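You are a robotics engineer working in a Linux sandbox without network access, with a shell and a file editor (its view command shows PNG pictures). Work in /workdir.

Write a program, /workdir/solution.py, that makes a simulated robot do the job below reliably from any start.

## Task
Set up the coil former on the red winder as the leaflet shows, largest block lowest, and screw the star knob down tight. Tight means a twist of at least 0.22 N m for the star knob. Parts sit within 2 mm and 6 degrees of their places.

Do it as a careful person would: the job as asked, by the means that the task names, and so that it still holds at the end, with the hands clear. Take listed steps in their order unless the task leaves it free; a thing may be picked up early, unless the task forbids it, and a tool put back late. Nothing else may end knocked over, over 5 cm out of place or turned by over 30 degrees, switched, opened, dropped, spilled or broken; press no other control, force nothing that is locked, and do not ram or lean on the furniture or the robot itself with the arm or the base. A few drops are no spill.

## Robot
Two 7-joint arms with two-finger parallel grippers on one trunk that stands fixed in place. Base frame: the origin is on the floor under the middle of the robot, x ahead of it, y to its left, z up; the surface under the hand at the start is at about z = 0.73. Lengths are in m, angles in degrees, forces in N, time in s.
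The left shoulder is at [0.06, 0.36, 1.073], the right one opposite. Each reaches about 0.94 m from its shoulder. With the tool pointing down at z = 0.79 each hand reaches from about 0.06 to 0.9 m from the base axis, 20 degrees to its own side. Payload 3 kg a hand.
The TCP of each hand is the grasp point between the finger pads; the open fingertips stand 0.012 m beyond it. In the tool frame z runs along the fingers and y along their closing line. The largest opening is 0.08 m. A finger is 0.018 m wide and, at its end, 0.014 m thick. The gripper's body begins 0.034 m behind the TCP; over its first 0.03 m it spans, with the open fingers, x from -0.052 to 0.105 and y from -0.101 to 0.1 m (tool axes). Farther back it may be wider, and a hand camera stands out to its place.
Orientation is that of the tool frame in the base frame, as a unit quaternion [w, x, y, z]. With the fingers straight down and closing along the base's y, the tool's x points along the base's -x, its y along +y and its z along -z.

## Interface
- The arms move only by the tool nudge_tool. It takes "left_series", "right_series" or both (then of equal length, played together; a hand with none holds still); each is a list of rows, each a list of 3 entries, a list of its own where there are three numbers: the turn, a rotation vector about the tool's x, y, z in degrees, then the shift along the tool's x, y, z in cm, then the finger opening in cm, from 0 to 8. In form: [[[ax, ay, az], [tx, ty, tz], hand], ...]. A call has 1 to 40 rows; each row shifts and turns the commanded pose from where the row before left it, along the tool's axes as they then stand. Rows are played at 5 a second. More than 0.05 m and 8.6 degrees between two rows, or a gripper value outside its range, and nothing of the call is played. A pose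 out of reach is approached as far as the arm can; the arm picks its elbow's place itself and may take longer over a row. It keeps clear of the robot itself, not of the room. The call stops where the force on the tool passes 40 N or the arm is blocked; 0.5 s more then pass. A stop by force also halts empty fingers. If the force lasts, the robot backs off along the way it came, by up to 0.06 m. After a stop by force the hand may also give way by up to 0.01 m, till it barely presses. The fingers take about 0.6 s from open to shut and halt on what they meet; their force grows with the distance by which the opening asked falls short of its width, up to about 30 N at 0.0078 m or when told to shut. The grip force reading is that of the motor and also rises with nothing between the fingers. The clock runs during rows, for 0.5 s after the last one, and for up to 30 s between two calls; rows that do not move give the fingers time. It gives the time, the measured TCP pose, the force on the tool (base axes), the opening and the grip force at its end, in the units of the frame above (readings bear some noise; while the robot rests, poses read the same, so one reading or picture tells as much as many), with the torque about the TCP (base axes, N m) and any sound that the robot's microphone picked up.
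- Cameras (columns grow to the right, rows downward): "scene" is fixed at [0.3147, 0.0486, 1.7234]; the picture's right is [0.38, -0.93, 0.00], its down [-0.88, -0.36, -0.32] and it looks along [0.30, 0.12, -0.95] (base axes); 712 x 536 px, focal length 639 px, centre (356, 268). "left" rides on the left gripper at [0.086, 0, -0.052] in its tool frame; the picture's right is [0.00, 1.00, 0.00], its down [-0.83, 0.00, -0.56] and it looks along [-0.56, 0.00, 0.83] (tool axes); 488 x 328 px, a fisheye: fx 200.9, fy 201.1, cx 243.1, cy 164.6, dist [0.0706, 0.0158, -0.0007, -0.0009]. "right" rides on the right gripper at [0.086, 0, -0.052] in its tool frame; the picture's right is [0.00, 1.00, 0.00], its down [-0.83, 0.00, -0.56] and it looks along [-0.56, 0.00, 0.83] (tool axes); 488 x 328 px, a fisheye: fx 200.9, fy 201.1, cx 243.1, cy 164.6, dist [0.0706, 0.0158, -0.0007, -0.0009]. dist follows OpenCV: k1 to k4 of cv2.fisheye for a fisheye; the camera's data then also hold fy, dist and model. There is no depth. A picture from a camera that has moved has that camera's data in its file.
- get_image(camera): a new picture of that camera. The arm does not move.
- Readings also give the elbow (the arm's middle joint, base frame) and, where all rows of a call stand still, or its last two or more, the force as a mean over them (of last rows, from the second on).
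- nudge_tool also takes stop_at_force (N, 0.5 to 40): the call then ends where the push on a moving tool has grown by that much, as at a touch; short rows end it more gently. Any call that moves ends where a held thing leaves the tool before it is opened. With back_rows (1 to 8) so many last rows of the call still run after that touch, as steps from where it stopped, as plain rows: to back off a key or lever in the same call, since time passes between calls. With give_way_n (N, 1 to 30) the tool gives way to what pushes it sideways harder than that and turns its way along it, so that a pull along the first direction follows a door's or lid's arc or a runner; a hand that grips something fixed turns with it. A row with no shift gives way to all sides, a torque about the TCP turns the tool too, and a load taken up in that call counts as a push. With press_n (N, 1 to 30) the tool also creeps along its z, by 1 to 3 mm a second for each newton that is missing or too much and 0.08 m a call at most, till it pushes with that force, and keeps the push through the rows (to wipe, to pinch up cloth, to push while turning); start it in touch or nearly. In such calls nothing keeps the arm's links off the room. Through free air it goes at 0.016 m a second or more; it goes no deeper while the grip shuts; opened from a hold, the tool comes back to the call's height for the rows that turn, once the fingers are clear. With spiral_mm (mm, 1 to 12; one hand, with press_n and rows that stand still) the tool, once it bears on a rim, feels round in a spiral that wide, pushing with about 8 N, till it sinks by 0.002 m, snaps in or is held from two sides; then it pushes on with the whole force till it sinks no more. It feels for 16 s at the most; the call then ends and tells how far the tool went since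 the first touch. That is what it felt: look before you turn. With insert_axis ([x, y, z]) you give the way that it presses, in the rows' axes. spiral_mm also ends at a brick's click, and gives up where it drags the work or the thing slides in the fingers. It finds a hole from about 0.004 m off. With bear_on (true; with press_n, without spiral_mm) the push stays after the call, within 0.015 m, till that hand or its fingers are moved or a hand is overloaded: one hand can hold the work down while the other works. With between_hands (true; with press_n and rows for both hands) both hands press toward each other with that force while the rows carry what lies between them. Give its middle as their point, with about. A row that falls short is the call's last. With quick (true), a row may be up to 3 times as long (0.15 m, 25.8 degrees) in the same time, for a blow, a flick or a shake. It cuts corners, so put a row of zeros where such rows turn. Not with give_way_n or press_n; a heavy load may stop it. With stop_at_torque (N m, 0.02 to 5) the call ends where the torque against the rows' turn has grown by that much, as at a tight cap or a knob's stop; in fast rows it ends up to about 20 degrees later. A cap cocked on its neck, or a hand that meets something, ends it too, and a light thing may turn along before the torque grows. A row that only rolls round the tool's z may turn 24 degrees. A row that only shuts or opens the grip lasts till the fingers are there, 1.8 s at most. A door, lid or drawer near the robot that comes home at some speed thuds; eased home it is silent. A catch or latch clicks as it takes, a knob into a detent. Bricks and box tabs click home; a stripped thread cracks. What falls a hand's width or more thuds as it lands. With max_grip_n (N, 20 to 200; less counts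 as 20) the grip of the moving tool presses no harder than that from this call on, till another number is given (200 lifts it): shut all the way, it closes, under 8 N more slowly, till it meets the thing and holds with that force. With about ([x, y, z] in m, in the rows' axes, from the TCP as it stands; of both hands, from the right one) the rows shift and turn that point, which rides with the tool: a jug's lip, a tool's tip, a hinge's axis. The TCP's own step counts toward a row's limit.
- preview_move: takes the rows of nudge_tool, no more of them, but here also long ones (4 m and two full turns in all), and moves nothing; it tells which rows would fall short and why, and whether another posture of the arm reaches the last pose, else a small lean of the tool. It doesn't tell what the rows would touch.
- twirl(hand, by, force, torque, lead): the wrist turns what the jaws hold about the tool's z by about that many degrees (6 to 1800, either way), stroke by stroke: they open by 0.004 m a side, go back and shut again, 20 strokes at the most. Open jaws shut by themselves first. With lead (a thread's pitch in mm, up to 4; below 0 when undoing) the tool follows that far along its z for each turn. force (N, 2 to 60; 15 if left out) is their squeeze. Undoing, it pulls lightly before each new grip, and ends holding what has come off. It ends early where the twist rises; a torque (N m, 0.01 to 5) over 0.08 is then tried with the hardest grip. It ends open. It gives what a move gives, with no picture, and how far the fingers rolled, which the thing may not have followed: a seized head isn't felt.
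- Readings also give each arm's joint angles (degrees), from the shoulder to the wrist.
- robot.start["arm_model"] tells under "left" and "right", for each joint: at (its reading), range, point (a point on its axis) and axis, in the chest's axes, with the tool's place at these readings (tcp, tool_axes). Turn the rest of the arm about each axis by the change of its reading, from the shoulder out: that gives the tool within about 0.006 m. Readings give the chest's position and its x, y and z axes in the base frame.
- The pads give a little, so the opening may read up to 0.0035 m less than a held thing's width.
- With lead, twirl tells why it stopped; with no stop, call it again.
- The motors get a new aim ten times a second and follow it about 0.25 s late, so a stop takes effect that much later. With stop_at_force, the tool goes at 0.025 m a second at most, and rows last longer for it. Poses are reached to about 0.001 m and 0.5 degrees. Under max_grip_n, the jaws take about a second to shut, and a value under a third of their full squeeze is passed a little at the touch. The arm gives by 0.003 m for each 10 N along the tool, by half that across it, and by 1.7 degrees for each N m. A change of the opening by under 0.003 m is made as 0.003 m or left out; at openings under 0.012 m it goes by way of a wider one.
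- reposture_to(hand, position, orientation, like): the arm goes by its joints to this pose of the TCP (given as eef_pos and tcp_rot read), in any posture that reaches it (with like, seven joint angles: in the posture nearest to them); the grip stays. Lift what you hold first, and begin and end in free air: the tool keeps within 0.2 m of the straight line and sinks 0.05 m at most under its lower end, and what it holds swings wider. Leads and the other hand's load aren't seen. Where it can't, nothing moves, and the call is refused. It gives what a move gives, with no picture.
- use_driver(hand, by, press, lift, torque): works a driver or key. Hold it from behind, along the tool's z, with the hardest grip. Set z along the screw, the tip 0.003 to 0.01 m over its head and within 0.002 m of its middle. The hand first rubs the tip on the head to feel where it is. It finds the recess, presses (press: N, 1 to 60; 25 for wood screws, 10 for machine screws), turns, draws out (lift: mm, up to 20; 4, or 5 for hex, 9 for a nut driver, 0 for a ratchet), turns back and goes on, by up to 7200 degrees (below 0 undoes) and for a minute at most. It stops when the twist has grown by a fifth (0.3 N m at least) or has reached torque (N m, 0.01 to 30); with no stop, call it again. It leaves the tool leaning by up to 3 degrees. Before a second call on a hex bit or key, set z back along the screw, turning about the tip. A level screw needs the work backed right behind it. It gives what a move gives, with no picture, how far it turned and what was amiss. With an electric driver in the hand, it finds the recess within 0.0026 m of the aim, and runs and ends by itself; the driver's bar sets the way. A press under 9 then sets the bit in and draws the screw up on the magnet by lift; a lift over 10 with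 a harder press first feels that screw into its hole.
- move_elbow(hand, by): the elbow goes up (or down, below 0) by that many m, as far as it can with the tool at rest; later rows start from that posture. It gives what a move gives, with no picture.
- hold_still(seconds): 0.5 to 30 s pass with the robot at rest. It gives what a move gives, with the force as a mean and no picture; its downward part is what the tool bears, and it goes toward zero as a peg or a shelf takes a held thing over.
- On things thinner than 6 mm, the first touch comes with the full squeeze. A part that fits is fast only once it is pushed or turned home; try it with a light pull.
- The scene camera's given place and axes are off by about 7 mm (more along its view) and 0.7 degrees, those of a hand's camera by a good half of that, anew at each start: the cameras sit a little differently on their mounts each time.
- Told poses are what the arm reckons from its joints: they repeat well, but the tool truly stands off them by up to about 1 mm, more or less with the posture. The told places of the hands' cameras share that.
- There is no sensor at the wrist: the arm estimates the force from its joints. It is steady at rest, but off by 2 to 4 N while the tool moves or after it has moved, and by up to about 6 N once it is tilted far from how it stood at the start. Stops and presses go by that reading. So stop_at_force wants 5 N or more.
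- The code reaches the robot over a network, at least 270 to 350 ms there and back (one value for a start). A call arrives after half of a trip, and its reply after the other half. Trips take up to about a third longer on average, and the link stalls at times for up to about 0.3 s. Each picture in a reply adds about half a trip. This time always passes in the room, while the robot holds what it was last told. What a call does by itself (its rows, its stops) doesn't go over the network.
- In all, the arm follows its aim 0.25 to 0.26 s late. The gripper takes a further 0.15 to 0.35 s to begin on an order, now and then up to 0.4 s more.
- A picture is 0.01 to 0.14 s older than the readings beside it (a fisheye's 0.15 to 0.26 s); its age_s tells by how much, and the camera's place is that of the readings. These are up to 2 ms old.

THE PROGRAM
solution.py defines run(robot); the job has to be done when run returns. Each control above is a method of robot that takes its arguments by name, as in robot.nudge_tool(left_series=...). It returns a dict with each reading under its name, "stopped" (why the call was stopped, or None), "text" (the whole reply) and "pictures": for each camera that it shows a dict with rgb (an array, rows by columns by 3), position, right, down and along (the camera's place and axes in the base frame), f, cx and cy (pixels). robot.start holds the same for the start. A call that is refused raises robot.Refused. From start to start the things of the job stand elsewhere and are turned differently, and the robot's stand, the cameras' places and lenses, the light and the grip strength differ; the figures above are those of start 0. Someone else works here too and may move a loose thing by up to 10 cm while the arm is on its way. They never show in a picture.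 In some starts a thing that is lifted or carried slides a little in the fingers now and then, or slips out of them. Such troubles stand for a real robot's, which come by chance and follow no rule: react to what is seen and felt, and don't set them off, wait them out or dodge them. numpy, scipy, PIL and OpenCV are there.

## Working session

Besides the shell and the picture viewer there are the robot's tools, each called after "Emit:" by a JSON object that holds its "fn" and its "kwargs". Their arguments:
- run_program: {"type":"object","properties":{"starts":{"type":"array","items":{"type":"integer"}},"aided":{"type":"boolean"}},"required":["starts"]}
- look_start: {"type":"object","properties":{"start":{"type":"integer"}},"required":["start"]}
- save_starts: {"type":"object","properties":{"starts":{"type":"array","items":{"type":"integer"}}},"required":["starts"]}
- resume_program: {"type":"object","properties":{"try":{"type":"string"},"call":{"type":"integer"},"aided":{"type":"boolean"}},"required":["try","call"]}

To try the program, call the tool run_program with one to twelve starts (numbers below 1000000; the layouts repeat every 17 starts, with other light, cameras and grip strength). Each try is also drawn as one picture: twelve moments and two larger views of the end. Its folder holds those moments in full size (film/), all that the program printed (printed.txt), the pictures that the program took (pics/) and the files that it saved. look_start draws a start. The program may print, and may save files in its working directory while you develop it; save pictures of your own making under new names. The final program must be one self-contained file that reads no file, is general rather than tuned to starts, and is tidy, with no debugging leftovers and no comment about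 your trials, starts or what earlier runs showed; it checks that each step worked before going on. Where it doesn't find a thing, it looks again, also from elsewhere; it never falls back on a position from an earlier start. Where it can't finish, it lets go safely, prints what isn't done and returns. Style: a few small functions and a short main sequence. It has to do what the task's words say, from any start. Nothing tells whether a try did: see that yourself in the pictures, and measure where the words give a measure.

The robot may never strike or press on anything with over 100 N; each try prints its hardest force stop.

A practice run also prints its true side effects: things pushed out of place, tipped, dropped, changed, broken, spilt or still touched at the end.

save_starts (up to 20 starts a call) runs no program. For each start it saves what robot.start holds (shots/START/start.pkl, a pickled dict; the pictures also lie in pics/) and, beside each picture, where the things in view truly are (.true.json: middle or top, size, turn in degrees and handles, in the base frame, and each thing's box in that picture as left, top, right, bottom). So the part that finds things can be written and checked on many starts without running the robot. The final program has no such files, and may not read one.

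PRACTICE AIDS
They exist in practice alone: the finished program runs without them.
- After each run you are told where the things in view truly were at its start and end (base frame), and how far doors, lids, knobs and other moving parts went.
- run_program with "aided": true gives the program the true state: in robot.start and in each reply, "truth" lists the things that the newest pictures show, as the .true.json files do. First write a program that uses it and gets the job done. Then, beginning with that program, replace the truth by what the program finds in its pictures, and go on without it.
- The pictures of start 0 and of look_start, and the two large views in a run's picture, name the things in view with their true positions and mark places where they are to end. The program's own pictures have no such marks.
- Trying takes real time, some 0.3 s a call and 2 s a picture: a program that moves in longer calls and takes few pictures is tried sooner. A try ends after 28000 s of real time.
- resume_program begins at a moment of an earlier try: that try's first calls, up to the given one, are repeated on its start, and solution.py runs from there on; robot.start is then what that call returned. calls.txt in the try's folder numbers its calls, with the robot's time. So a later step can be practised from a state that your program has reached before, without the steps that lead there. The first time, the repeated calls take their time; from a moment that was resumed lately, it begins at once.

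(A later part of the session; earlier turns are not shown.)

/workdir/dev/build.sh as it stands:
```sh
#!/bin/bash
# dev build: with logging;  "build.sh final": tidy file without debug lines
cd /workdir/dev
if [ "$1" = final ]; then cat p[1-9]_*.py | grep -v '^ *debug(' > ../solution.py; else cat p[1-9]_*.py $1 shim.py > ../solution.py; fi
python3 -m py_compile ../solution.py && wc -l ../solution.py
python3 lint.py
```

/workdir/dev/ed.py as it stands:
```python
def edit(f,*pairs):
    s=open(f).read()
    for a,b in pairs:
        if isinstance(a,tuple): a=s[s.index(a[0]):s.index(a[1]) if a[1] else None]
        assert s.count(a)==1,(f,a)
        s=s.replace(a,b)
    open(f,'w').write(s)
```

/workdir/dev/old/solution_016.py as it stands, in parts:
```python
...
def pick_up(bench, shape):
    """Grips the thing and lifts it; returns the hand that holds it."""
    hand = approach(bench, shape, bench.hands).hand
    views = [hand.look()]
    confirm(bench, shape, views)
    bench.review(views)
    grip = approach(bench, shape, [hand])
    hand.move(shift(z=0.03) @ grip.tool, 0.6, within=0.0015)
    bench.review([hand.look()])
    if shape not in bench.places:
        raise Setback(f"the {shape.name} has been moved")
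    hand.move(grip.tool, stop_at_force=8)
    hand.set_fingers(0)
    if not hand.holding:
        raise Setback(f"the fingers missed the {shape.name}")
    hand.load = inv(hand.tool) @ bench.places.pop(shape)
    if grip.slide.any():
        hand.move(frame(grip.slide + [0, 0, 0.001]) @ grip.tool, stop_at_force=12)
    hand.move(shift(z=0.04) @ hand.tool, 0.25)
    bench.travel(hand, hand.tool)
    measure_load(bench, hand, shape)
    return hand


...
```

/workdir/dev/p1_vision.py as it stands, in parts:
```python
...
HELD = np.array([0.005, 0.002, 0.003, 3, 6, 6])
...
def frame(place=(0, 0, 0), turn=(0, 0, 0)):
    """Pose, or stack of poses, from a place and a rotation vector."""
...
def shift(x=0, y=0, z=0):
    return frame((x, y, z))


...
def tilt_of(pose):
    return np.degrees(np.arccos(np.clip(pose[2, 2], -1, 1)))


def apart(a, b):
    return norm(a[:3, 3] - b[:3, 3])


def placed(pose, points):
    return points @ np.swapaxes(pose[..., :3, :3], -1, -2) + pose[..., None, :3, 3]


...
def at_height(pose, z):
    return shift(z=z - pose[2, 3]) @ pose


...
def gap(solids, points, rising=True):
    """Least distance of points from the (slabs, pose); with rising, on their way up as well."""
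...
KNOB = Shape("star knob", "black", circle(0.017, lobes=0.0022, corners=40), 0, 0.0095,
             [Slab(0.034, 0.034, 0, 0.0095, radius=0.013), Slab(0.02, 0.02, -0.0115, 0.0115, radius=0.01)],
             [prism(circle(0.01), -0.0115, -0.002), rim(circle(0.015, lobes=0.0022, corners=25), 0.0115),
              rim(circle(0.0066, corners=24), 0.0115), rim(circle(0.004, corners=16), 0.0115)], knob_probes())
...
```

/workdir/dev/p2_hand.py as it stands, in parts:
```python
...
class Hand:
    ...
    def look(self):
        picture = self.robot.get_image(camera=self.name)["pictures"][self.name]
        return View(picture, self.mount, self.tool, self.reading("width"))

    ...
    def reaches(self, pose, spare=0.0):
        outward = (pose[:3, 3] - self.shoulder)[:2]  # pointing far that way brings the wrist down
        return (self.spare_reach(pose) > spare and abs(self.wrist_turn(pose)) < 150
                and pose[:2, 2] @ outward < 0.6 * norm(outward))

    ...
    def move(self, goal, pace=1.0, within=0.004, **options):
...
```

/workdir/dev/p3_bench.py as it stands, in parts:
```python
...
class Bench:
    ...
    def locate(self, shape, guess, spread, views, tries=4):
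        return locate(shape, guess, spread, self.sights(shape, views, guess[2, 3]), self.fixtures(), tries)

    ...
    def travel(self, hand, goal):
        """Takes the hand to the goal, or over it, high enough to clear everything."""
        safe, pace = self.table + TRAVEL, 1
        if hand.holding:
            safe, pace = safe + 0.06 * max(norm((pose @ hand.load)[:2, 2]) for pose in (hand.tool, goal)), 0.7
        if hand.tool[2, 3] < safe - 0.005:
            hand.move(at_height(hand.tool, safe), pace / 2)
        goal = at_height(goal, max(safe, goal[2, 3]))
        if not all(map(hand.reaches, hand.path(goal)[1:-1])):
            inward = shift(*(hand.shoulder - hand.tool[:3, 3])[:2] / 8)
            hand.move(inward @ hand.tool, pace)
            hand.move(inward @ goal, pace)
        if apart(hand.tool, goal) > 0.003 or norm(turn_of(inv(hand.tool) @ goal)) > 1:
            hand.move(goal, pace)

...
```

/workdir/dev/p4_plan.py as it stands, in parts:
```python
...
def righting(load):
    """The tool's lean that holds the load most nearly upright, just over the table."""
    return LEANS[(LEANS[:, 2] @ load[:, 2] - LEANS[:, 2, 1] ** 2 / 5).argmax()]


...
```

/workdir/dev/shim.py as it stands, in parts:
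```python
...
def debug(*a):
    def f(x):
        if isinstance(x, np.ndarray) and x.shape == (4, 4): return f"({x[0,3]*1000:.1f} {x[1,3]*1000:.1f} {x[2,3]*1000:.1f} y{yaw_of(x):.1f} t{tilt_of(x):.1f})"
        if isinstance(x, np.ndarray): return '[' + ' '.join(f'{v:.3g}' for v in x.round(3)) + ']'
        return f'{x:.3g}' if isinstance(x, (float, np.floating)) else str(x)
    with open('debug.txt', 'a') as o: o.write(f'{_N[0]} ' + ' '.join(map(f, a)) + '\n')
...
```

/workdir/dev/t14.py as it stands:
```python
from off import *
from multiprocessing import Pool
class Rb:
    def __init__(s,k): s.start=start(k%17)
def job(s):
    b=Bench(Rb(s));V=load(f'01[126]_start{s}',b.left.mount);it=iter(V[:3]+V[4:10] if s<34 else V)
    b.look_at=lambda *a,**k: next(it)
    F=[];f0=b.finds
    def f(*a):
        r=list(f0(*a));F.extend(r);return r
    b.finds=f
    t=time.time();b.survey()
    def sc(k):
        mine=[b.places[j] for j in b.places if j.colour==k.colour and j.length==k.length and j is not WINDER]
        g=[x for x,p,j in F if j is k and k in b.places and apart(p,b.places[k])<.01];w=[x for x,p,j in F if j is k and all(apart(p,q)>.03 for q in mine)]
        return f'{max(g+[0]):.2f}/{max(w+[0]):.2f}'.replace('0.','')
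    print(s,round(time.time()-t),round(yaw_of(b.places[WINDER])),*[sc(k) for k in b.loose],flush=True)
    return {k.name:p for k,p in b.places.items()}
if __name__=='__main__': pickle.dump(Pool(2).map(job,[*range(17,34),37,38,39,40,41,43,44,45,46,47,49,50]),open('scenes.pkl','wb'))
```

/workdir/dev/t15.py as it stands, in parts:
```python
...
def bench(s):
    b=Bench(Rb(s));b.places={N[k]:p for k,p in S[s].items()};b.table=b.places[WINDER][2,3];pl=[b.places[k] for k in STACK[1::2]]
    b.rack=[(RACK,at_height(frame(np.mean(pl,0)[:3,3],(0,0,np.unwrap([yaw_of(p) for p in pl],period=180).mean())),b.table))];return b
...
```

```bash
cd /workdir/dev; cat p4_plan.py p5_steps.py
```

```text
# ---------------------------------------------------------------- planning

Grip = namedtuple("Grip", "cost hand tool span opening slide")
LEANS = np.array([tool_at((0, 0, 0), 0, pitch, roll) for pitch in range(-24, 57) for roll in range(-40, 41, 2)])


def righting(load):
    """The tool's lean that holds the load most nearly upright, just over the table."""
    return LEANS[(LEANS[:, 2] @ load[:, 2] - LEANS[:, 2, 1] ** 2 / 5).argmax()]


def grip_styles(shape):
    """Ways to take hold, the plainest first: (cost, offset along the thing, yaw, pitch, roll)."""
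    if shape is KNOB:
        holds = [(1 - yaw % 36 / 18, 0, yaw) for yaw in range(0, 360, 18)]  # best with a lobe against a pad
    else:
        skews = [0, 7, -7, 14, -14, 20, -20, 25, -25] + [35, -35, 45, -45] * (shape.width < 0.05)
        straight = (shape.length - shape.width) / 2  # beyond it, the round end slips out of the pads
        holds = [(60 * abs(offset) + (abs(skew) / 14) ** 1.3, offset, skew + half)
                 for offset, skew, half in product(np.linspace(-1, 1, 7) * straight, skews, (0, 180))
                 if abs(offset) + shape.width / 2 * np.radians(abs(skew)) < straight + 0.003]
        holds += [(4, 0, 90), (4, 0, 270)]
    return sorted((cost + abs(pitch) / 16 + abs(roll) / 4, offset, yaw, pitch, roll) for cost, offset, yaw in holds
                  for pitch, roll in product(range(-32, 33, 4), range(-12, 13, 4)))


def grip_pose(bench, shape, offset, yaw, pitch, roll):
    """The tool's pose for a style of grip and the span it has to straddle; None if it wouldn't hold."""
    place = bench.places[shape]
    face = place @ shift(offset, 0, shape.top)
    if tilt_of(place) > OVERTURNED:
        middle = place @ (shift(z=0.005) if shape is KNOB else shift(offset))
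        heading = np.degrees(np.arctan2(place[1, 2], place[0, 2]))
        face = frame(middle[:3, 3], (0, 0, heading + 90)) @ shift(z=0 if shape is KNOB else shape.width / 2 - 0.003)
    depth = 0.0085 if shape is STACK[0] else 0.0115  # the stud keeps the palm from going far down
    tip = [0, 0, -depth - shape.width / 2 * np.sin(np.radians(abs(roll)))]
    tool = face @ tool_at(tip, yaw, pitch, roll) @ shift(z=-FINGERTIP)
    x, y, _ = placed(inv(tool) @ place, shape.hull).T
    y = y[abs(x) < 0.012]
    tool, span = tool @ shift(y=(y.min() + y.max()) / 2), round(np.ptp(y), 3)
    points = hand_points(span + 0.012)
    lift = max(bench.floor(placed(tool, points[points[:, 2] > 0.01])) - placed(tool, points)[:, 2].min(), 0)
    if lift < depth - (shape is not KNOB) * min(0.005, shape.top - 0.0005) and span < WIDEST - 0.0035:
        return shift(z=lift) @ tool, span


def free_runs(bench, shape, slack=0.0005):
    """For each level direction, the shifts that a thing can make before it runs into another."""
    hull, others = placed(bench.places[shape], shape.hull), bench.obstacles(shape)
    tight = min(gap(others, hull, rising=False), 0.002) - slack
    return [list(takewhile(lambda slide: gap(others, hull + slide, rising=False) > tight,
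                           np.outer(np.arange(0, 0.09, 0.005), spin(z=heading)[:3, 0])))
            for heading in yaw_of(bench.places[shape]) + np.arange(0, 360, 15)]


def slides_out(bench, shape):
    """The shortest level shifts after which a thing can be lifted straight up."""
    hull, others = placed(bench.places[shape], shape.hull), bench.obstacles(shape)
    roof = hull + [0, 0, 0.01]
    if gap(others, roof) > 0.002:
        return [np.zeros(3)]
    runs = [[slide for slide in run if gap(others, roof + slide) > 0.005] for run in free_runs(bench, shape)]
    return sorted((run[0] for run in runs if run), key=norm)


def plan_grip(bench, shape, hands):
    """The plainest grip that one of the hands can reach with room to spare, or None."""
    place, slides, best = bench.places[shape], slides_out(bench, shape), None
    others = [solid for solid in bench.obstacles(shape) if gap([solid], place[None, :3, 3]) < 0.2]
    for cost, *style in grip_styles(shape):
        if best and cost > best.cost:
            break
        tool, span = grip_pose(bench, shape, *style) or (None, 0)
        hand = next((hand for hand in hands if span and hand.reaches(tool)), None)
        if not hand or tilt_of(tool @ DOWN) > OVERTURNED or gap(others, hand.body(tool, span)) < 0.0015:
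            continue
        load = inv(tool) @ place
        cost += max(tilt_of(righting(load) @ load) - 15, 0) / 5
        cost += 2 * (hand is bench.right) + abs(hand.wrist_turn(tool)) / 400 + max(2 - 200 * hand.spare_reach(tool), 0)
        cost += sum(3 for bad in bench.tried_grips if apart(bad, tool) < 0.012 and abs(bad[:, 1] @ tool[:, 1]) > 0.96)
        for play in (0.02, 0.01, 0.005):
            opening = min(round(span + play, 3), WIDEST)
            body = hand.body(tool, opening)
            room = gap(others, body)
            total = cost + 300 * max(0.009 - room, 0) + 0.01 / play - 0.5
            if room > 0.0015 and not (best and total >= best.cost):
                best = next((Grip(total, hand, tool, span, opening, slide) for slide in slides
                             if hand.reaches(shift(*slide) @ tool)
                             and min(gap(others, body + slide * part) for part in (0.5, 1)) > 0.0015), best)
    return best


def plan_push(bench, shape):
    """For a thing too hemmed in to grip: a hand, its pose with shut fingertips behind it, and the way out."""
    hull, others, options = placed(bench.places[shape], shape.hull), bench.obstacles(shape), []
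    for run in (run for run in free_runs(bench, shape, 0.004) if len(run) > 5):
        rear, way = hull[np.argsort(hull @ run[-1])[:12]], run[-1]
        tip = rear.mean(0) - run[4]
        track = np.vstack([tip + run + [*side, 0] for side in circle(0.012)])
        tip[2] = max(bench.floor(track) + 0.0012, hull[:, 2].min() + 0.0025)
        gain = gap(others, (hull + way)[np.argsort(hull @ way)[len(hull) // 2:]]) + (norm(way) - way[0]) / 4
        for hand, yaw, pitch in product(bench.hands, range(0, 360, 30), (0, 16, -16, 32)):
            tool = tool_at(tip, yaw, pitch) @ shift(0.009 * np.sign(pitch), 0, -FINGERTIP)
            if tip[2] < rear[:, 2].max() and hand.reaches(tool) and hand.reaches(shift(*way) @ tool):
                room = min(gap(others, hand.body(tool, 0) + slide) for slide in run[::-3] + run[:1])
                merit = gain + 3 * min(room, 0.01) - abs(pitch) / 1000 + hand.side / 100
                options += [(merit, hand, tool, way)] * int(room > 0.002)
    if not options:
        raise Setback(f"there is no room to get at the {shape.name}")
    return max(options, key=first)[1:]


def plan_rest(bench, hand, shape):
    """The tool's pose for laying the held thing on bare mat, in easy reach of the left hand."""
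    patch, options = np.c_[np.r_[circle(0.04), circle(0.08), circle(0.15)], np.zeros(36)], []
    under, lean = np.r_[hand_points(WIDEST), placed(hand.load, shape.hull)], righting(hand.load)
    lean = shift(z=0.002 - placed(lean, under)[:, 2].min()) @ lean
    for x, y in product(np.arange(0.42, 0.64, 0.03), np.arange(-0.1, 0.5, 0.03)):
        spot = np.array([x, y, bench.table])
        bare = max(view.share("mat", spot + patch) for view in bench.overviews)
        room = min(gap(bench.obstacles(shape), spot[None]), 0.14)
        for turn in range(-150, 181, 30):
            tool = frame(spot, (0, 0, hand.coordinates(hand.tool)[3] + turn)) @ lean
            if hand.reaches(tool) and bench.left.reaches(tool_at(spot - [0, 0, 0.05], -60)):
                clear = min(gap(bench.obstacles(shape), hand.body(tool, WIDEST)), 0.04)
                effort = apart(tool, hand.tool) / 4 + abs(turn) / 1000
                options.append((2 * bare + 10 * room + 30 * clear - effort, tool))
    return max(options, key=first)[1]


def plan_threading(bench, shape):
    """The left tool's pose with its load seated, and how far short of that the hand has to stop.

    None if the thing has to be gripped anew first.
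    """
    hand, seat = bench.left, bench.seat(shape)
    level = inv(hand.load)
    turns = [-yaw_of(level @ DOWN)] if shape is KNOB else [0, 180]
    tool = min((seat @ spin(z=turn) @ level for turn in turns), key=lambda t: abs(hand.wrist_turn(t)))
    body = hand.body(tool, round(shape.width + 0.012, 3))
    short = next(z for z in np.arange(0, 0.2, 0.001) if gap(bench.obstacles(shape), body + [0, 0, z]) > 0.0025)
    aside, lean = norm((level @ shift(z=0.008))[:2, 3]), tilt_of(level @ DOWN)
    plain = aside < 0.004 and lean < 4 if shape is KNOB else aside < 0.012 and lean < 28
    return (tool, short) if plain and short < 0.028 and hand.reaches(tool) else None


# ------------------------------------------------------------------- steps

def confirm(bench, shape, views):
    """Refines a thing's place from close views."""
    score, pose = bench.locate(shape, bench.places[shape], LYING, views)
    debug("confirm", shape.name, score, pose)
    if score < SURE - 0.15 * (tilt_of(pose) > 5):
        raise Setback(f"the {shape.name} is no longer where it was")
    if tilt_of(pose) < OVERTURNED:
        bench.places[shape] = pose
    bench.review(views)


def calibrate_on(bench, hand, shape):
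    spot = bench.places[shape][:3, 3]
    _, support = calibrate(shape, spot, LYING, bench.look_round(hand, spot), bench.fixtures())
    debug("calibrated", support, _, hand.mount)
    hand.calibrated = support > SURE
    if not hand.calibrated:
        hand.mount[:] = STILL


def push_clear(bench, shape):
    hand, tool, way = plan_push(bench, shape)
    debug("push", hand.name, hand.coordinates(tool), way)
    bench.call_in(hand)
    hand.opening = 0
    bench.travel(hand, tool)
    hand.move(shift(z=0.03) @ tool, 0.5)
    if hand.creep(tool):
        hand.creep(shift(*way) @ tool)
    bench.travel(hand, hand.tool)


def approach(bench, shape, hands):
    """Plans a grip and takes the open hand over it."""
    if shape not in bench.places:
        raise Setback(f"the {shape.name} has been moved")
    bench.last_seen[shape] = bench.places[shape][:3, 3]
    grip = len(bench.tried_grips) < 3 and plan_grip(bench, shape, hands)
    if not grip:
        bench.tried_grips.clear()
        push_clear(bench, shape)
        raise Setback(f"there was no room to grip the {shape.name}")
    debug("grip", grip.hand.name, grip.cost, grip.hand.coordinates(grip.tool), grip.opening, grip.slide)
    if not grip.hand.calibrated:
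        calibrate_on(bench, grip.hand, shape)
    bench.call_in(grip.hand)
    grip.hand.opening = grip.opening
    bench.travel(grip.hand, grip.tool)
    return grip


def measure_load(bench, hand, shape):
    """Sees how the thing sits in the fingers, which may have squared it or let it slide."""
    views, across = [hand.look()], hand.load[:3, :2].T
    side = across[abs(across[:, 1]).argmax()]
    squaring = np.degrees(np.arcsin(np.cross(side * np.sign(side[1]), [0, 1, 0]))) * [1, 0, shape is not KNOB]
    squared = frame((0, 0, 0.008), squaring) @ shift(z=-0.008) @ hand.load
    score, pose = max((bench.locate(shape, hand.tool @ load, HELD, views, tries)
                       for load, tries in ((hand.load, 4), (squared, 20))), key=first)
    debug("load", score, inv(hand.tool @ DOWN) @ pose, "was", DOWN @ hand.load, hand.reading("width"))
    if score < SURE - 0.12 or not hand.holding:
        raise Setback(f"the {shape.name} is not properly in the hand")
    hand.load = inv(hand.tool) @ pose


def pick_up(bench, shape):
    """Grips the thing and lifts it; returns whether the left hand has it the right way up."""
    hand = approach(bench, shape, bench.hands).hand
    confirm(bench, shape, [hand.look()])
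    grip = approach(bench, shape, [hand])
    bench.tried_grips.append(grip.tool)
    hand.move(shift(z=0.03) @ grip.tool, 0.6, within=0.0015)
    bench.review([hand.look()])
    if shape not in bench.places:
        raise Setback(f"the {shape.name} has been moved")
    if not hand.creep(grip.tool):
        raise Setback(f"the fingers met something on their way to the {shape.name}")
    hand.set_fingers(0)
    if not 0.01 < hand.reading("width") < grip.span + 0.004:
        raise Setback(f"the fingers missed the {shape.name}")
    hand.load = inv(hand.tool) @ bench.places.pop(shape)
    if grip.slide.any():
        hand.move(frame(grip.slide + [0, 0, 0.001]) @ hand.tool, stop_at_force=12)
    hand.move(shift(z=0.04) @ hand.tool, 0.25, stop_at_force=15)
    bench.tried_grips.clear()
    bench.travel(hand, hand.tool)
    if tilt_of(hand.tool @ hand.load) > OVERTURNED:
        return False
    measure_load(bench, hand, shape)
    return hand is bench.left


def let_go(bench, hand, by=0.02):
    """Opens the fingers and draws the hand straight up."""
    hand.load = None
    hand.set_fingers(hand.reading("width") + by)
    bench.travel(hand, hand.tool)


def lay_down(bench, hand, shape):
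    """Lays the held thing on a clear part of the mat, as upright as the hand can."""
    tool = plan_rest(bench, hand, shape)
    debug("rest", hand.coordinates(tool), tool @ hand.load)
    bench.travel(hand, tool)
    hand.move(shift(z=0.03) @ tool, 0.5)
    hand.creep(tool)
    if hand.holding and tilt_of(pose := hand.tool @ hand.load) < 30:
        bench.places[shape] = frame([*pose[:2, 3], bench.table - shape.bottom], (0, 0, yaw_of(pose)))
    let_go(bench, hand, WIDEST)


def free_hands(bench, shape):
    for hand in bench.hands:
        if hand.opening == 0:
            for _ in range(3):
                with suppress(Setback):
                    if hand.holding:
                        lay_down(bench, hand, shape)
            with suppress(Setback):
                if hand.opening == 0:
                    let_go(bench, hand)
            bench.last_seen[shape] = hand.tool[:3, 3]


def thread(bench, shape):
    """Feels the held thing onto the stud and pins; returns whether it went on."""
    hand, seat = bench.left, bench.seat(shape)
    entry = bench.table + STUD_TOP - (seat[2, 3] + shape.bottom)
    for turn, spiral in ((0, 2), (1.2, 3), (-1.2, 4)):
        plan = hand.holding and plan_threading(bench, shape)
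        if plan:
            bench.travel(hand, plan[0])
            measure_load(bench, hand, shape)
            plan = plan_threading(bench, shape)
        if not plan:
            break
        tool, short = seat @ spin(z=turn) @ inv(seat) @ plan[0], plan[1]
        hand.move(shift(z=max(entry + 0.005, short and short + SPIRAL_TRAVEL)) @ tool, 0.3, within=0.001)
        hand.press([STILL] * 5, spiral_mm=spiral)
        sunk = entry - (hand.tool - tool)[2, 3]
        debug("threaded", sunk * 1000, "short", short * 1000, "entry", entry * 1000, inv(tool) @ hand.tool, hand.reply.get('the left tool went since the first touch'))
        if sunk > 0.002 + (0 if shape is KNOB else STUD_TOP - PIN_TOP):
            return True
    return False


def put_on(bench, shape):
    """Brings a thing onto the stud; returns False if it has to be gripped anew for that."""
    bench.find(shape)
    place = bench.places[shape]
    if (bench.on_stud(place) and tilt_of(place) < 10) or (pick_up(bench, shape) and thread(bench, shape)):
        bench.fix(shape, bench.seat(shape))
    return shape not in bench.loose


def is_seated(bench, shape):
    """Looks whether a thing lies in its seat; one that isn't on the stud counts as loose again."""
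    seat = bench.seat(shape)
    views = [bench.look_at(bench.left, seat[:3, 3], turn, 10) for turn in (-35, 55)]
    bench.loose.append(shape)
    bench.last_seen[shape] = bench.places.pop(shape)[:3, 3]
    guesses = np.array([seat @ shift(z=z) for z in np.arange(0, 0.07, 0.001)])
    guess = guesses[match(shape, guesses, bench.sights(shape, views, seat[2, 3])).argmax()]
    turns = range(0, 72, 12) if shape is KNOB else [0]
    score, pose = max((bench.locate(shape, guess @ spin(z=turn), THREADED, views) for turn in turns), key=first)
    debug("seat", shape.name, score, inv(seat) @ pose)
    if score > SURE - 0.06:
        bench.fix(shape, pose)
    return shape not in bench.loose and apart(pose, seat) < 0.002


def tamp(bench, shape):
    """Presses lightly with the fingertips on both ends of a part that hangs on the pins."""
    hand, seat = bench.left, bench.seat(shape)
    hand.opening = 0.014
    for end in (0.032, -0.032):
        tool = seat @ shift(end, 0, shape.top + FINGERTIP) @ DOWN
        bench.travel(hand, tool)
        hand.creep(tool)


def stack(bench, shape):
    """Puts a part on the winder; returns whether it lies on the one before."""
    if shape not in bench.loose:
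        tamp(bench, shape)
    elif put_on(bench, shape):
        let_go(bench, bench.left)
    return shape not in bench.loose and is_seated(bench, shape)


def reach_knob(bench):
    """Takes the open fingers round the knob on the stud."""
    hand = bench.left
    grips = [grip_pose(bench, KNOB, 0, yaw, 0, 0) for yaw in range(18, 360, 36)]
    tool, span = min(grips, key=lambda grip: abs(hand.wrist_turn(grip[0])))
    tool = tool_at(tool[:3, 3], yaw_of(tool @ DOWN))
    hand.opening = span + 0.02
    bench.travel(hand, tool)
    hand.move(tool, stop_at_force=8)


def run_down(bench):
    """Spins the knob down its thread until the twist rises."""
    hand = bench.left
    for _ in range(4):
        if hand.order(hand.robot.twirl, hand=hand.name, by=900, force=15, torque=AIM_NM, lead=THREAD_MM):
            break
    debug("twirl", _, hand.tool, hand.reply.get("fingers rolled"))
    let_go(bench, hand)


def feel_twist(hand):
    """Turns the knob on a little with the hardest grip; returns the twist that ends on letting go."""
    hand.set_fingers(0)
    hand.play([spin(z=1)] * 3)
    twist = hand.reading("moment")[2]
    debug("snug", twist, hand.reading("width"), hand.reading("gripper_force"))
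    hand.set_fingers(KNOB.width + 0.015)
    twist -= hand.reading("moment")[2]
    hand.play([spin(z=-2), STILL])
    return twist


def screw_tight(bench, knob):
    """Screws the knob down; returns whether it is felt to be tight and seen to sit."""
    if knob in bench.loose and not put_on(bench, knob):
        return False
    if not bench.left.holding:
        reach_knob(bench)
    run_down(bench)
    if not is_seated(bench, knob):
        return False
    reach_knob(bench)
    twist = np.mean([feel_twist(bench.left) for _ in range(6)][2:])
    print(f"The star knob takes a twist of {twist:.2f} N m.")
    return is_seated(bench, knob) and twist > TIGHT_NM + 0.08


def persist(bench, step, shape):
    """Repeats a step until it has worked, freeing the hands in between."""
    for _ in range(12):
        try:
            if step(bench, shape):
                return
        except Setback as setback:
            print(f"Trying again: {setback}.")
            if shape in bench.loose:
                bench.places.pop(shape, None)
        free_hands(bench, shape)
    raise Unfinished(f"the {shape.name} could not be {'screwed tight' if shape is KNOB else 'seated'}")


def run(robot):
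    bench, shape = Bench(robot), STACK[0]
    try:
        bench.survey()
        for shape in (*STACK, KNOB):
            persist(bench, screw_tight if shape is KNOB else stack, shape)
    except (Unfinished, Setback) as trouble:
        missing = [thing.name for thing in (*STACK, KNOB) if thing in bench.loose]
        print(f"Not done: {trouble}. Not on the winder: {', '.join(missing) or 'nothing'}.")
        free_hands(bench, shape)
    with suppress(Setback):
        bench.call_in(None)
```

```bash
cd /workdir/dev; cat ed.py rp.py t15.py t41.py shim.py; ls -d /workdir/*/ ; ls /workdir/tries 2>/dev/null | tail -30
```

```text
def edit(f,*pairs):
    s=open(f).read()
    for a,b in pairs:
        if isinstance(a,tuple): a=s[s.index(a[0]):s.index(a[1]) if a[1] else None]
        assert s.count(a)==1,(f,a)
        s=s.replace(a,b)
    open(f,'w').write(s)
"""bench of a run after its survey, and its views by call"""
from replay import *
def restore(run,k=0):
    F=Fake(run);b=Bench(F);V=load(run,b.left.mount);it=iter(V);b.look_at=lambda *a,**k:next(it);b.survey();del b.look_at
    for s in STACK[:k]: b.fix(s,b.seat(s))
    return b,{v.call:v for v in V}
def after(V,c,n=3): return [v for k,v in V.items() if k>c][:n]
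def sheet(vs,items=(),f='m1.png'): cv2.imwrite(f,np.vstack([np.hstack([draw(v,items,1) for v in vs]),np.hstack([labels(v) for v in vs])]))
from t14 import *
S=pickle.load(open('scenes.pkl','rb'));N={k.name:k for k in [WINDER,LEAFLET,KNOB,*STACK]}
def bench(s):
    b=Bench(Rb(s));b.places={N[k]:p for k,p in S[s].items()};b.table=b.places[WINDER][2,3];pl=[b.places[k] for k in STACK[1::2]]
    b.rack=[(RACK,at_height(frame(np.mean(pl,0)[:3,3],(0,0,np.unwrap([yaw_of(p) for p in pl],period=180).mean())),b.table))];return b
def desc(b,sh,g):
    if g is None: return 'NONE'
    c=g.hand.coordinates(g.tool);rel=inv(b.places[sh])@g.tool@shift(z=FINGERTIP)
    return f"{g.hand.name[0]} c{g.cost:.1f} off{rel[0,3]*1000:.0f} sk{(c[3]-yaw_of(b.places[sh])+90)%180-90:.0f} p{c[4]:.0f} r{c[5]:.0f} o{g.opening*1000:.0f} room{gap(b.obstacles(sh),placed(g.tool,hand_points(g.opening)))*1000:.0f} sl{(g.slide[:2]*1000).round()}"
if __name__=='__main__':
  print(len(hand_points(.05)))
  for s in range(17):
    b=bench(s)
    for sh in [*STACK,KNOB]:
        if sh in b.places:
            t=time.time();g=plan_grip(b,sh,b.hands)
            if g is None or g.cost>.3: print(s,sh.name,desc(b,sh,g),round(time.time()-t,1))
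        b.places[sh]=b.seat(sh)
from t15 import *
rng=np.random.default_rng(0)
for s in range(int(sys.argv[1]),17,2):
    R={}
    for k in range(6):
        b=bench(s);b.table+=rng.normal(0,.0003)
        for sh in b.places: b.places[sh]=shift(*rng.normal(0,.005 if sh is LEAFLET else .001,2))@b.places[sh]@spin(z=rng.normal(0,.4))
        for sh in [*STACK,KNOB]:
            if sh in b.places:
                t=time.time();g=plan_grip(b,sh,b.hands);R.setdefault(sh.name,[]).append((g.cost if g else 99,time.time()-t))
            b.fix(sh,b.seat(sh))
    for n,v in R.items():
        v=np.array(v)
        if v[:,0].max()>4: print(s,n,v[:,0].round(1),v[:,1].max().round(1))


# ---- development logging
import pickle as _pickle, time as _time, traceback as _tb
_run = run
class _Log:
    def __init__(s, r): s.r = r; s.start = r.start; s.Refused = r.Refused; s.f = open('log2.pkl', 'wb'); s.n = 0; s.put(('start', {}, r.start))
    def put(s, x): _pickle.dump(x, s.f); s.f.flush()
    def __getattr__(s, name):
        def call(**kw):
            s.n += 1; _N[0] = s.n
            try: out = getattr(s.r, name)(**kw)
            except s.Refused as e:
                s.put((name, kw, str(e))); print('REFUSED', name, e); raise
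            s.put((name, kw, out))
            if out.get('stopped') or out.get('sound'): debug(f'   t={out.get("time")} {name}:', (out.get('stopped') or '')[:110], out.get('sound') or '')
            return out
        return call
def run(robot):
    t = _time.time(); log = _Log(robot)
    try: _run(log)
    except Exception: print(_tb.format_exc())
    print('calls', log.n, 'real', round(_time.time() - t), 'cpu', round(_time.process_time()))

def debug(*a):
    def f(x):
        if isinstance(x, np.ndarray) and x.shape == (4, 4): return f"({x[0,3]*1000:.1f} {x[1,3]*1000:.1f} {x[2,3]*1000:.1f} y{yaw_of(x):.1f} t{tilt_of(x):.1f})"
        if isinstance(x, np.ndarray): return '[' + ' '.join(f'{v:.3g}' for v in x.round(3)) + ']'
        return f'{x:.3g}' if isinstance(x, (float, np.floating)) else str(x)
    with open('debug.txt', 'a') as o: o.write(f'{_N[0]} ' + ' '.join(map(f, a)) + '\n')
_N = [0]
_print = print
def print(*a): debug('PRINT', *a); _print(*a)
/workdir/__pycache__/
/workdir/dev/
/workdir/pics/
/workdir/runs/
/workdir/shots/
/workdir/start0/
```

```bash
cd /workdir; ls runs | tail -30; du -sh runs; df -h . | tail -1; cat runs/025_start57/debug.txt | cut -c1-220 | head -60; cd dev; time python3 t15.py
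```

```text
022_start19
022_start20
022_start22
022_start25
023_start17
023_start22
023_start24
023_start25
023_start26
023_start29
024_start18
024_start19
024_start22
024_start23
024_start24
024_start25
024_start27
024_start29
025_start51
025_start52
025_start53
025_start54
025_start56
025_start57
025_start59
025_start61
025_start62
025_start63
025_start64
025_start66
3.9G	runs
/dev/vda        252G  5.5G   76G   7% /
19 grip left 5.26 [0.743 -0.024 0.75 -217 4.05 0.033] 0.08 [0.024 0.008 0]
21 confirm large block 0.93 (735.0 -4.2 738.1 y-72.6 t0.1)
21 grip left 6.84 [0.743 -0.023 0.749 -218 4.02 4.05] 0.08 [0.025 0.001 0]
27    t=75.5 nudge_tool: stopped in row 1 (left hand): the force on the tool changed by as much as was asked; the commanded pose now li 
27 PRINT Trying again: stopped in row 1 (left hand): the force on the tool changed by as much as was asked; the commanded pose now lies on the row's line, as far along as the tool got.
27 rest [0.63 0.44 0.751 -187 4 4] (612.1 453.2 740.2 y-41.6 t0.4)
28    t=78.5 nudge_tool: stopped in row 3 (left hand): the force on the tool passed its limit at 70 N (the readings are from after the  
28 rest [0.63 0.44 0.751 -186 4 4] (611.9 452.8 740.2 y-40.4 t0.4)
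29    t=81.6 nudge_tool: stopped in row 3 (left hand): the force on the tool passed its limit at 71 N (the readings are from after the  
29 rest [0.63 0.44 0.751 -185 4 4] (611.7 452.6 740.2 y-39.7 t0.4)
30    t=84.5 nudge_tool: stopped in row 3 (left hand): the force on the tool passed its limit at 45 N (the readings are from after the  
38 likeliest large block 0.945 (728.9 0.6 738.3 y-44.3 t0.0)
38 grip left 6.19 [0.745 -0.012 0.749 -189 3.99 4] 0.08 [0.019 0.005 0]
40 confirm large block 0.931 (728.5 0.7 738.3 y-44.5 t0.0)
40 grip left 6.19 [0.744 -0.012 0.749 -190 3.96 4.01] 0.08 [0.02 0 0]
49 load 0.594 (15.2 6.6 -15.7 y-173.7 t30.6) was (23.2 -5.6 -12.7 y145.1 t6.1) 0.0437
49 rest [0.42 0.35 0.754 -189 -24 -0] (398.9 346.8 746.3 y-4.0 t6.6)
55 grip left 0.107 [0.399 0.348 0.75 -4.17 0 0] 0.064 [0 0 0]
57 confirm large block 0.911 (387.3 355.8 738.0 y-9.6 t0.0)
57 grip left 0.0905 [0.387 0.356 0.75 -9.58 -0.001 -0.003] 0.064 [0 0 0]
65 load 0.828 (-0.6 0.2 -12.8 y-0.0 t1.1) was (0.6 0.6 -11.9 y0.2 t0.3) 0.0434
67 load 0.846 (-0.3 0.1 -13.1 y0.1 t0.5) was (-0.6 0.2 -12.8 y-0.0 t1.1) 0.0434
69 threaded 51.4 short 22 entry 74 (-0.3 -0.3 -22.6 y0.2 t0.6) None
75 seat large block 0.827 (-0.2 -0.2 -0.9 y-0.2 t1.0)
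75 grip left 0.513 [0.591 0.211 0.75 -90 -0.036 0.004] 0.078 [0 0 0]
77 confirm first divider 0.825 (590.3 210.4 746.2 y-90.2 t0.1)
77 grip left 0.22 [0.59 0.21 0.75 -90.2 0.062 0.001] 0.078 [0 0 0]
84 load 0.805 (0.9 -0.3 -7.0 y-0.3 t1.0) was (0.5 -0.4 -5.8 y-0.2 t0.2) 0.0571
86 load 0.784 (0.7 -0.2 -6.7 y-0.2 t0.8) was (0.9 -0.3 -7.0 y-0.3 t1.0) 0.0571
88 threaded 39.5 short 18 entry 58 (0.1 -0.7 -18.5 y-0.1 t0.2) None
94 seat first divider 0.772 (0.3 -0.3 -1.0 y-0.1 t0.2)
94 grip left 0.142 [0.461 0.07 0.748 -138 0.034 0.017] 0.056 [0 0 0]
96 confirm medium block 0.891 (460.2 70.1 738.4 y-138.0 t0.1)
96 grip left 0.143 [0.46 0.07 0.747 -138 0.068 0.019] 0.056 [0 0 0]
103 load 0.872 (0.7 -0.1 -10.9 y-0.1 t0.5) was (-0.3 -0.8 -9.8 y0.4 t0.1) 0.0358
105 load 0.814 (0.2 -0.2 -11.2 y0.1 t0.5) was (0.7 -0.1 -10.9 y-0.1 t0.5) 0.0358
107 threaded 49.5 short 4 entry 54 (-0.1 -1.0 -4.5 y-0.1 t0.3) [-0.0006, 0.0001, -0.047]
113 seat medium block 0.795 (0.1 -0.4 -1.1 y0.2 t1.0)
113 grip left 0.209 [0.681 0.211 0.75 -89.8 -0.099 -0.126] 0.078 [0 0 0]
115 confirm second divider 0.824 (680.3 210.1 746.2 y-90.0 t0.1)
115 grip left 0.0785 [0.68 0.21 0.75 -90 0.004 -0.127] 0.078 [0 0 0]
122 load 0.829 (-0.4 0.1 -6.3 y-0.3 t0.5) was (-0.4 0.3 -5.1 y-0.1 t0.3) 0.0571
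124 load 0.802 (0.2 -0.5 -6.4 y-0.4 t0.6) was (-0.4 0.1 -6.3 y-0.3 t0.5) 0.0571
126 threaded 39.1 short 0 entry 38 (-0.6 -1.6 1.1 y0.5 t0.9) [-0.0009, -0.0005, -0.0002]
133 seat second divider 0.76 (0.3 -1.0 -1.3 y-0.5 t0.5)
133 grip left 0.145 [0.544 -0.136 0.747 -149 -0.034 -0.031] 0.048 [0 0 0]
135 confirm small block 0.875 (543.1 -135.7 738.2 y-148.0 t0.0)
135 grip left 0.143 [0.543 -0.136 0.747 -148 0.004 -0.031] 0.048 [0 0 0]
142 load 0.89 (-0.6 -0.0 -10.3 y-0.1 t0.1) was (-0.3 -0.8 -9.3 y0.3 t0.3) 0.0276
144 load 0.8 (-0.7 -0.2 -10.4 y-0.0 t0.2) was (-0.6 -0.0 -10.3 y-0.1 t0.1) 0.0276
146    t=395.0 nudge_tool: stopped in row 5 (left hand): it sank and bears again, or is held from two sides; the commanded pose is now th 
146 threaded 35 short 0 entry 34 (-0.4 -1.1 1.0 y0.0 t0.2) [-0.0006, 0.0, 0.0001]
152 seat small block 0.812 (0.3 -1.4 -1.0 y-0.5 t0.9)
164 likeliest cheek plate 0.974 (770.8 216.7 746.9 y-90.7 t0.0)
164 grip left 0.474 [0.771 0.217 0.751 -83.7 0.014 -0.041] 0.08 [0 0 0]
166 confirm cheek plate 0.928 (771.0 216.8 746.8 y-90.9 t0.1)
166 grip left 0.475 [0.771 0.217 0.751 -83.9 0.101 -0.053] 0.08 [0 0 0]
173 load 0.704 (-0.8 -0.3 -5.1 y-5.2 t0.8) was (0.2 -0.4 -4.3 y-6.8 t0.1) 0.059
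175 load 0.713 (-0.5 0.0 -4.1 y-5.0 t0.4) was (-0.8 -0.3 -5.1 y-5.2 t0.8) 0.059
177    t=487.7 nudge_tool: stopped in row 5 (left hand): it sank and bears again, or is held from two sides; the commanded pose is now th 
1414
0 large block l c0.5 off0 sk0 p-0 r-0 o64 room8 sl[0. 0.] 0.0
0 first divider l c0.3 off0 sk-0 p-0 r-0 o78 room8 sl[0. 0.] 0.0
0 small block l c0.4 off-0 sk0 p0 r0 o48 room8 sl[0. 0.] 0.0
0 cheek plate l c0.5 off-0 sk0 p-4 r0 o78 room9 sl[0. 0.] 0.0
1 large block l c6.7 off-11 sk35 p8 r-0 o80 room2 sl[0. 0.] 5.4
1 first divider l c2.7 off0 sk0 p-0 r-0 o68 room2 sl[0. 0.] 2.4
1 small block l c7.4 off0 sk-90 p-28 r0 o80 room4 sl[0. 0.] 8.2
1 star knob l c1.7 off-1 sk54 p-20 r0 o55 room9 sl[0. 0.] 0.2
2 large block r c2.0 off-0 sk0 p0 r0 o64 room41 sl[0. 0.] 0.5
2 first divider l c1.8 off0 sk-0 p-0 r-0 o68 room5 sl[0. 0.] 0.6
2 medium block r c4.8 off19 sk7 p-16 r0 o58 room8 sl[ -5. -55.] 3.4
2 cheek plate l c4.2 off1 sk-20 p20 r-4 o80 room8 sl[0. 0.] 2.6
2 star knob l c1.3 off0 sk-18 p-16 r0 o55 room9 sl[0. 0.] 0.2
3 medium block l c4.7 off10 sk7 p32 r-0 o60 room5 sl[0. 0.] 1.5
3 second divider l c0.5 off0 sk0 p-0 r-0 o78 room8 sl[0. 0.] 0.0
3 cheek plate l c4.5 off1 sk-20 p20 r-4 o80 room12 sl[0. 0.] 1.0
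4 large block l c0.7 off0 sk-7 p0 r-0 o67 room9 sl[0. 0.] 0.1
4 first divider l c2.1 off-0 sk0 p0 r-0 o68 room4 sl[0. 0.] 1.2
4 medium block l c1.1 off0 sk7 p8 r-0 o59 room12 sl[0. 0.] 0.1
4 small block r c2.0 off0 sk0 p0 r-0 o48 room118 sl[0. 0.] 0.3
4 star knob l c0.3 off1 sk90 p-4 r-0 o55 room16 sl[0. 0.] 0.1
5 second divider l c0.8 off0 sk0 p-0 r-0 o68 room8 sl[0. 0.] 0.1
5 small block l c1.1 off-0 sk0 p-16 r0 o48 room69 sl[0. 0.] 0.1
5 cheek plate l c2.2 off-12 sk7 p-16 r0 o80 room11 sl[0. 0.] 0.5
5 star knob l c2.3 off0 sk18 p4 r0 o55 room3 sl[ 2. 10.] 0.7
6 large block l c5.3 off21 sk35 p4 r0 o80 room9 sl[24.  8.] 5.0
6 first divider l c0.5 off0 sk0 p-0 r0 o78 room8 sl[0. 0.] 0.0
6 second divider l c0.3 off0 sk0 p-0 r-0 o78 room8 sl[0. 0.] 0.0
6 cheek plate l c0.4 off0 sk0 p-0 r0 o78 room8 sl[0. 0.] 0.0
7 large block l c0.7 off-0 sk0 p8 r-0 o64 room12 sl[0. 0.] 0.0
7 first divider l c0.8 off0 sk0 p-0 r-0 o68 room8 sl[0. 0.] 0.1
7 medium block l c2.1 off0 sk7 p24 r-0 o60 room10 sl[0. 0.] 0.4
7 small block l c1.6 off-0 sk14 p-8 r0 o54 room9 sl[0. 0.] 0.1
8 first divider l c0.6 off0 sk0 p-0 r-0 o68 room11 sl[0. 0.] 0.0
8 second divider l c0.3 off-0 sk-0 p0 r-0 o78 room8 sl[0. 0.] 0.0
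8 cheek plate l c5.9 off1 sk-20 p20 r-4 o80 room12 sl[0. 0.] 1.5
9 large block l c0.5 off-0 sk0 p-4 r0 o64 room62 sl[0. 0.] 0.0
9 medium block l c0.4 off0 sk7 p0 r-0 o59 room9 sl[18.  8.] 0.3
9 second divider l c1.5 off0 sk0 p-0 r-0 o68 room6 sl[0. 0.] 0.4
10 first divider l c2.0 off0 sk0 p-0 r-0 o68 room4 sl[0. 0.] 1.0
10 medium block l c2.1 off0 sk0 p-0 r-8 o58 room23 sl[0. 0.] 0.4
10 small block l c0.5 off0 sk0 p4 r-0 o48 room9 sl[0. 0.] 0.0
10 cheek plate l c3.2 off1 sk-14 p16 r-4 o80 room12 sl[0. 0.] 0.5
11 large block l c3.1 off11 sk-20 p12 r0 o75 room9 sl[0. 0.] 1.2
11 first divider l c0.8 off0 sk0 p-0 r-0 o78 room7 sl[0. 0.] 0.1
11 small block r c2.2 off-0 sk0 p0 r0 o48 room98 sl[0. 0.] 0.5
11 cheek plate l c1.1 off0 sk-0 p-0 r-4 o78 room11 sl[0. 0.] 0.2
11 star knob l c0.5 off-1 sk-54 p4 r-0 o55 room11 sl[0. 0.] 0.0
12 large block l c2.0 off-11 sk-7 p-8 r0 o67 room12 sl[0. 0.] 0.2
12 first divider l c3.3 off0 sk0 p-0 r-0 o63 room3 sl[0. 0.] 3.3
12 medium block l c2.5 off0 sk-14 p24 r-0 o64 room13 sl[0. 0.] 0.8
13 first divider l c1.2 off0 sk0 p-0 r-0 o68 room7 sl[0. 0.] 0.2
13 medium block l c2.5 off19 sk7 p12 r-0 o58 room11 sl[0. 0.] 0.8
13 small block l c0.5 off0 sk0 p-4 r0 o48 room29 sl[0. 0.] 0.0
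14 large block l c0.7 off-0 sk-0 p8 r0 o64 room12 sl[0. 0.] 0.1
14 first divider l c1.0 off0 sk0 p-0 r-0 o68 room8 sl[0. 0.] 0.2
14 cheek plate l c1.3 off0 sk-0 p-0 r-4 o78 room8 sl[0. 0.] 0.1
15 large block l c1.2 off-0 sk14 p-0 r0 o71 room8 sl[0. 0.] 0.1
15 first divider l c1.1 off0 sk-0 p-0 r-0 o68 room8 sl[0. 0.] 0.2
15 small block r c2.7 off-0 sk-0 p-8 r-0 o48 room19 sl[0. 0.] 0.7
15 cheek plate l c2.6 off0 sk0 p-0 r-4 o78 room4 sl[0. 0.] 0.9
16 first divider l c1.8 off0 sk0 p-0 r-0 o68 room5 sl[0. 0.] 0.7
16 medium block l c1.5 off0 sk-0 p-20 r-0 o56 room54 sl[0. 0.] 0.2
real	0m51.664s
user	0m51.708s
sys	0m0.087s
```

```bash
cd /workdir/dev; cat > e.py <<'EOF'
from ed import edit
edit('p4_plan.py',
("< straight + 0.003]","< straight + 0.006]"),
('''def grip_styles(shape):''','''def squared(shape, load):
    """The load's pose once the pads have turned its sides flat against them."""
    side = max(load[:3, :2].T, key=lambda axis: abs(axis[1]))
    turn = np.degrees(np.arcsin(np.cross(side * np.sign(side[1]), [0, 1, 0]))) * [1, 0, shape is not KNOB]
    return frame((0, 0, 0.008), turn) @ shift(z=-0.008) @ load


def grip_styles(shape):'''),
('''        cost += max(tilt_of(righting(load) @ load) - 15, 0) / 5
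''','''        roof = placed(tool @ squared(shape, load), shape.hull) + [0, 0, 0.01]
        ways = [slide for slide in slides if hand.reaches(shift(*slide) @ tool) and gap(others, roof + slide) > 0]
        cost += max(tilt_of(righting(load) @ load) - 15, 0) / 5
'''),
('''for slide in slides
                             if hand.reaches(shift(*slide) @ tool)
                             and min(gap''','''for slide in ways
                             if min(gap'''))
edit('p5_steps.py',
(('''    views, across = [hand.look()]''','''    debug("load"'''),'''    views = [hand.look()]
    score, pose = max((bench.locate(shape, hand.tool @ load, HELD, views, tries)
                       for load, tries in ((hand.load, 4), (squared(shape, hand.load), 20))), key=first)
'''),
('''    hand.load = inv(hand.tool) @ bench.places.pop(shape)
    if grip.slide.any():''','''    load = inv(hand.tool) @ bench.places.pop(shape)
    if grip.slide.any():'''),
('''stop_at_force=15)
    bench.tried_grips.clear()
''','''stop_at_force=15)
    hand.load = load
    bench.tried_grips.clear()
'''),
("and apart(pose, seat) < 0.002","and -0.003 < (pose - seat)[2, 3] < 0.0015"))
edit('p3_bench.py',
("hand.move(at_height(hand.tool, safe), pace / 2)","hand.move(at_height(hand.tool, safe), pace / 2)"))
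EOF
python3 e.py; ./build.sh; python3 t15.py | awk '{split($0,a," c"); if (a[2]+0>2.4 || /NONE/) print}'; cat t14.py | head -20
```

```text
1208 ../solution.py
unused [] long []
1 large block l c6.7 off-11 sk35 p8 r-0 o80 room2 sl[0. 0.] 5.6
1 first divider l c2.7 off0 sk0 p-0 r-0 o68 room2 sl[0. 0.] 3.0
1 small block l c7.4 off0 sk-90 p-28 r0 o80 room4 sl[0. 0.] 9.3
2 medium block r c4.8 off19 sk7 p-16 r0 o58 room8 sl[ -5. -55.] 3.9
3 medium block l c4.7 off10 sk7 p32 r-0 o60 room5 sl[0. 0.] 1.6
6 large block l c5.3 off21 sk35 p4 r0 o80 room9 sl[24.  8.] 5.7
11 large block l c3.1 off11 sk-20 p12 r0 o75 room9 sl[0. 0.] 1.4
12 first divider l c3.3 off0 sk0 p-0 r-0 o63 room3 sl[0. 0.] 4.2
12 medium block l c2.5 off0 sk-14 p24 r-0 o64 room13 sl[0. 0.] 0.9
13 medium block l c2.5 off19 sk7 p12 r-0 o58 room11 sl[0. 0.] 0.8
15 small block r c2.7 off-0 sk-0 p-8 r-0 o48 room19 sl[0. 0.] 0.9
from off import *
from multiprocessing import Pool
class Rb:
    def __init__(s,k): s.start=start(k%17)
def job(s):
    b=Bench(Rb(s));V=load(f'01[126]_start{s}',b.left.mount);it=iter(V[:3]+V[4:10] if s<34 else V)
    b.look_at=lambda *a,**k: next(it)
    F=[];f0=b.finds
    def f(*a):
        r=list(f0(*a));F.extend(r);return r
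    b.finds=f
    t=time.time();b.survey()
    def sc(k):
        mine=[b.places[j] for j in b.places if j.colour==k.colour and j.length==k.length and j is not WINDER]
        g=[x for x,p,j in F if j is k and k in b.places and apart(p,b.places[k])<.01];w=[x for x,p,j in F if j is k and all(apart(p,q)>.03 for q in mine)]
        return f'{max(g+[0]):.2f}/{max(w+[0]):.2f}'.replace('0.','')
    print(s,round(time.time()-t),round(yaw_of(b.places[WINDER])),*[sc(k) for k in b.loose],flush=True)
    return {k.name:p for k,p in b.places.items()}
if __name__=='__main__': pickle.dump(Pool(2).map(job,[*range(17,34),37,38,39,40,41,43,44,45,46,47,49,50]),open('scenes.pkl','wb'))
```

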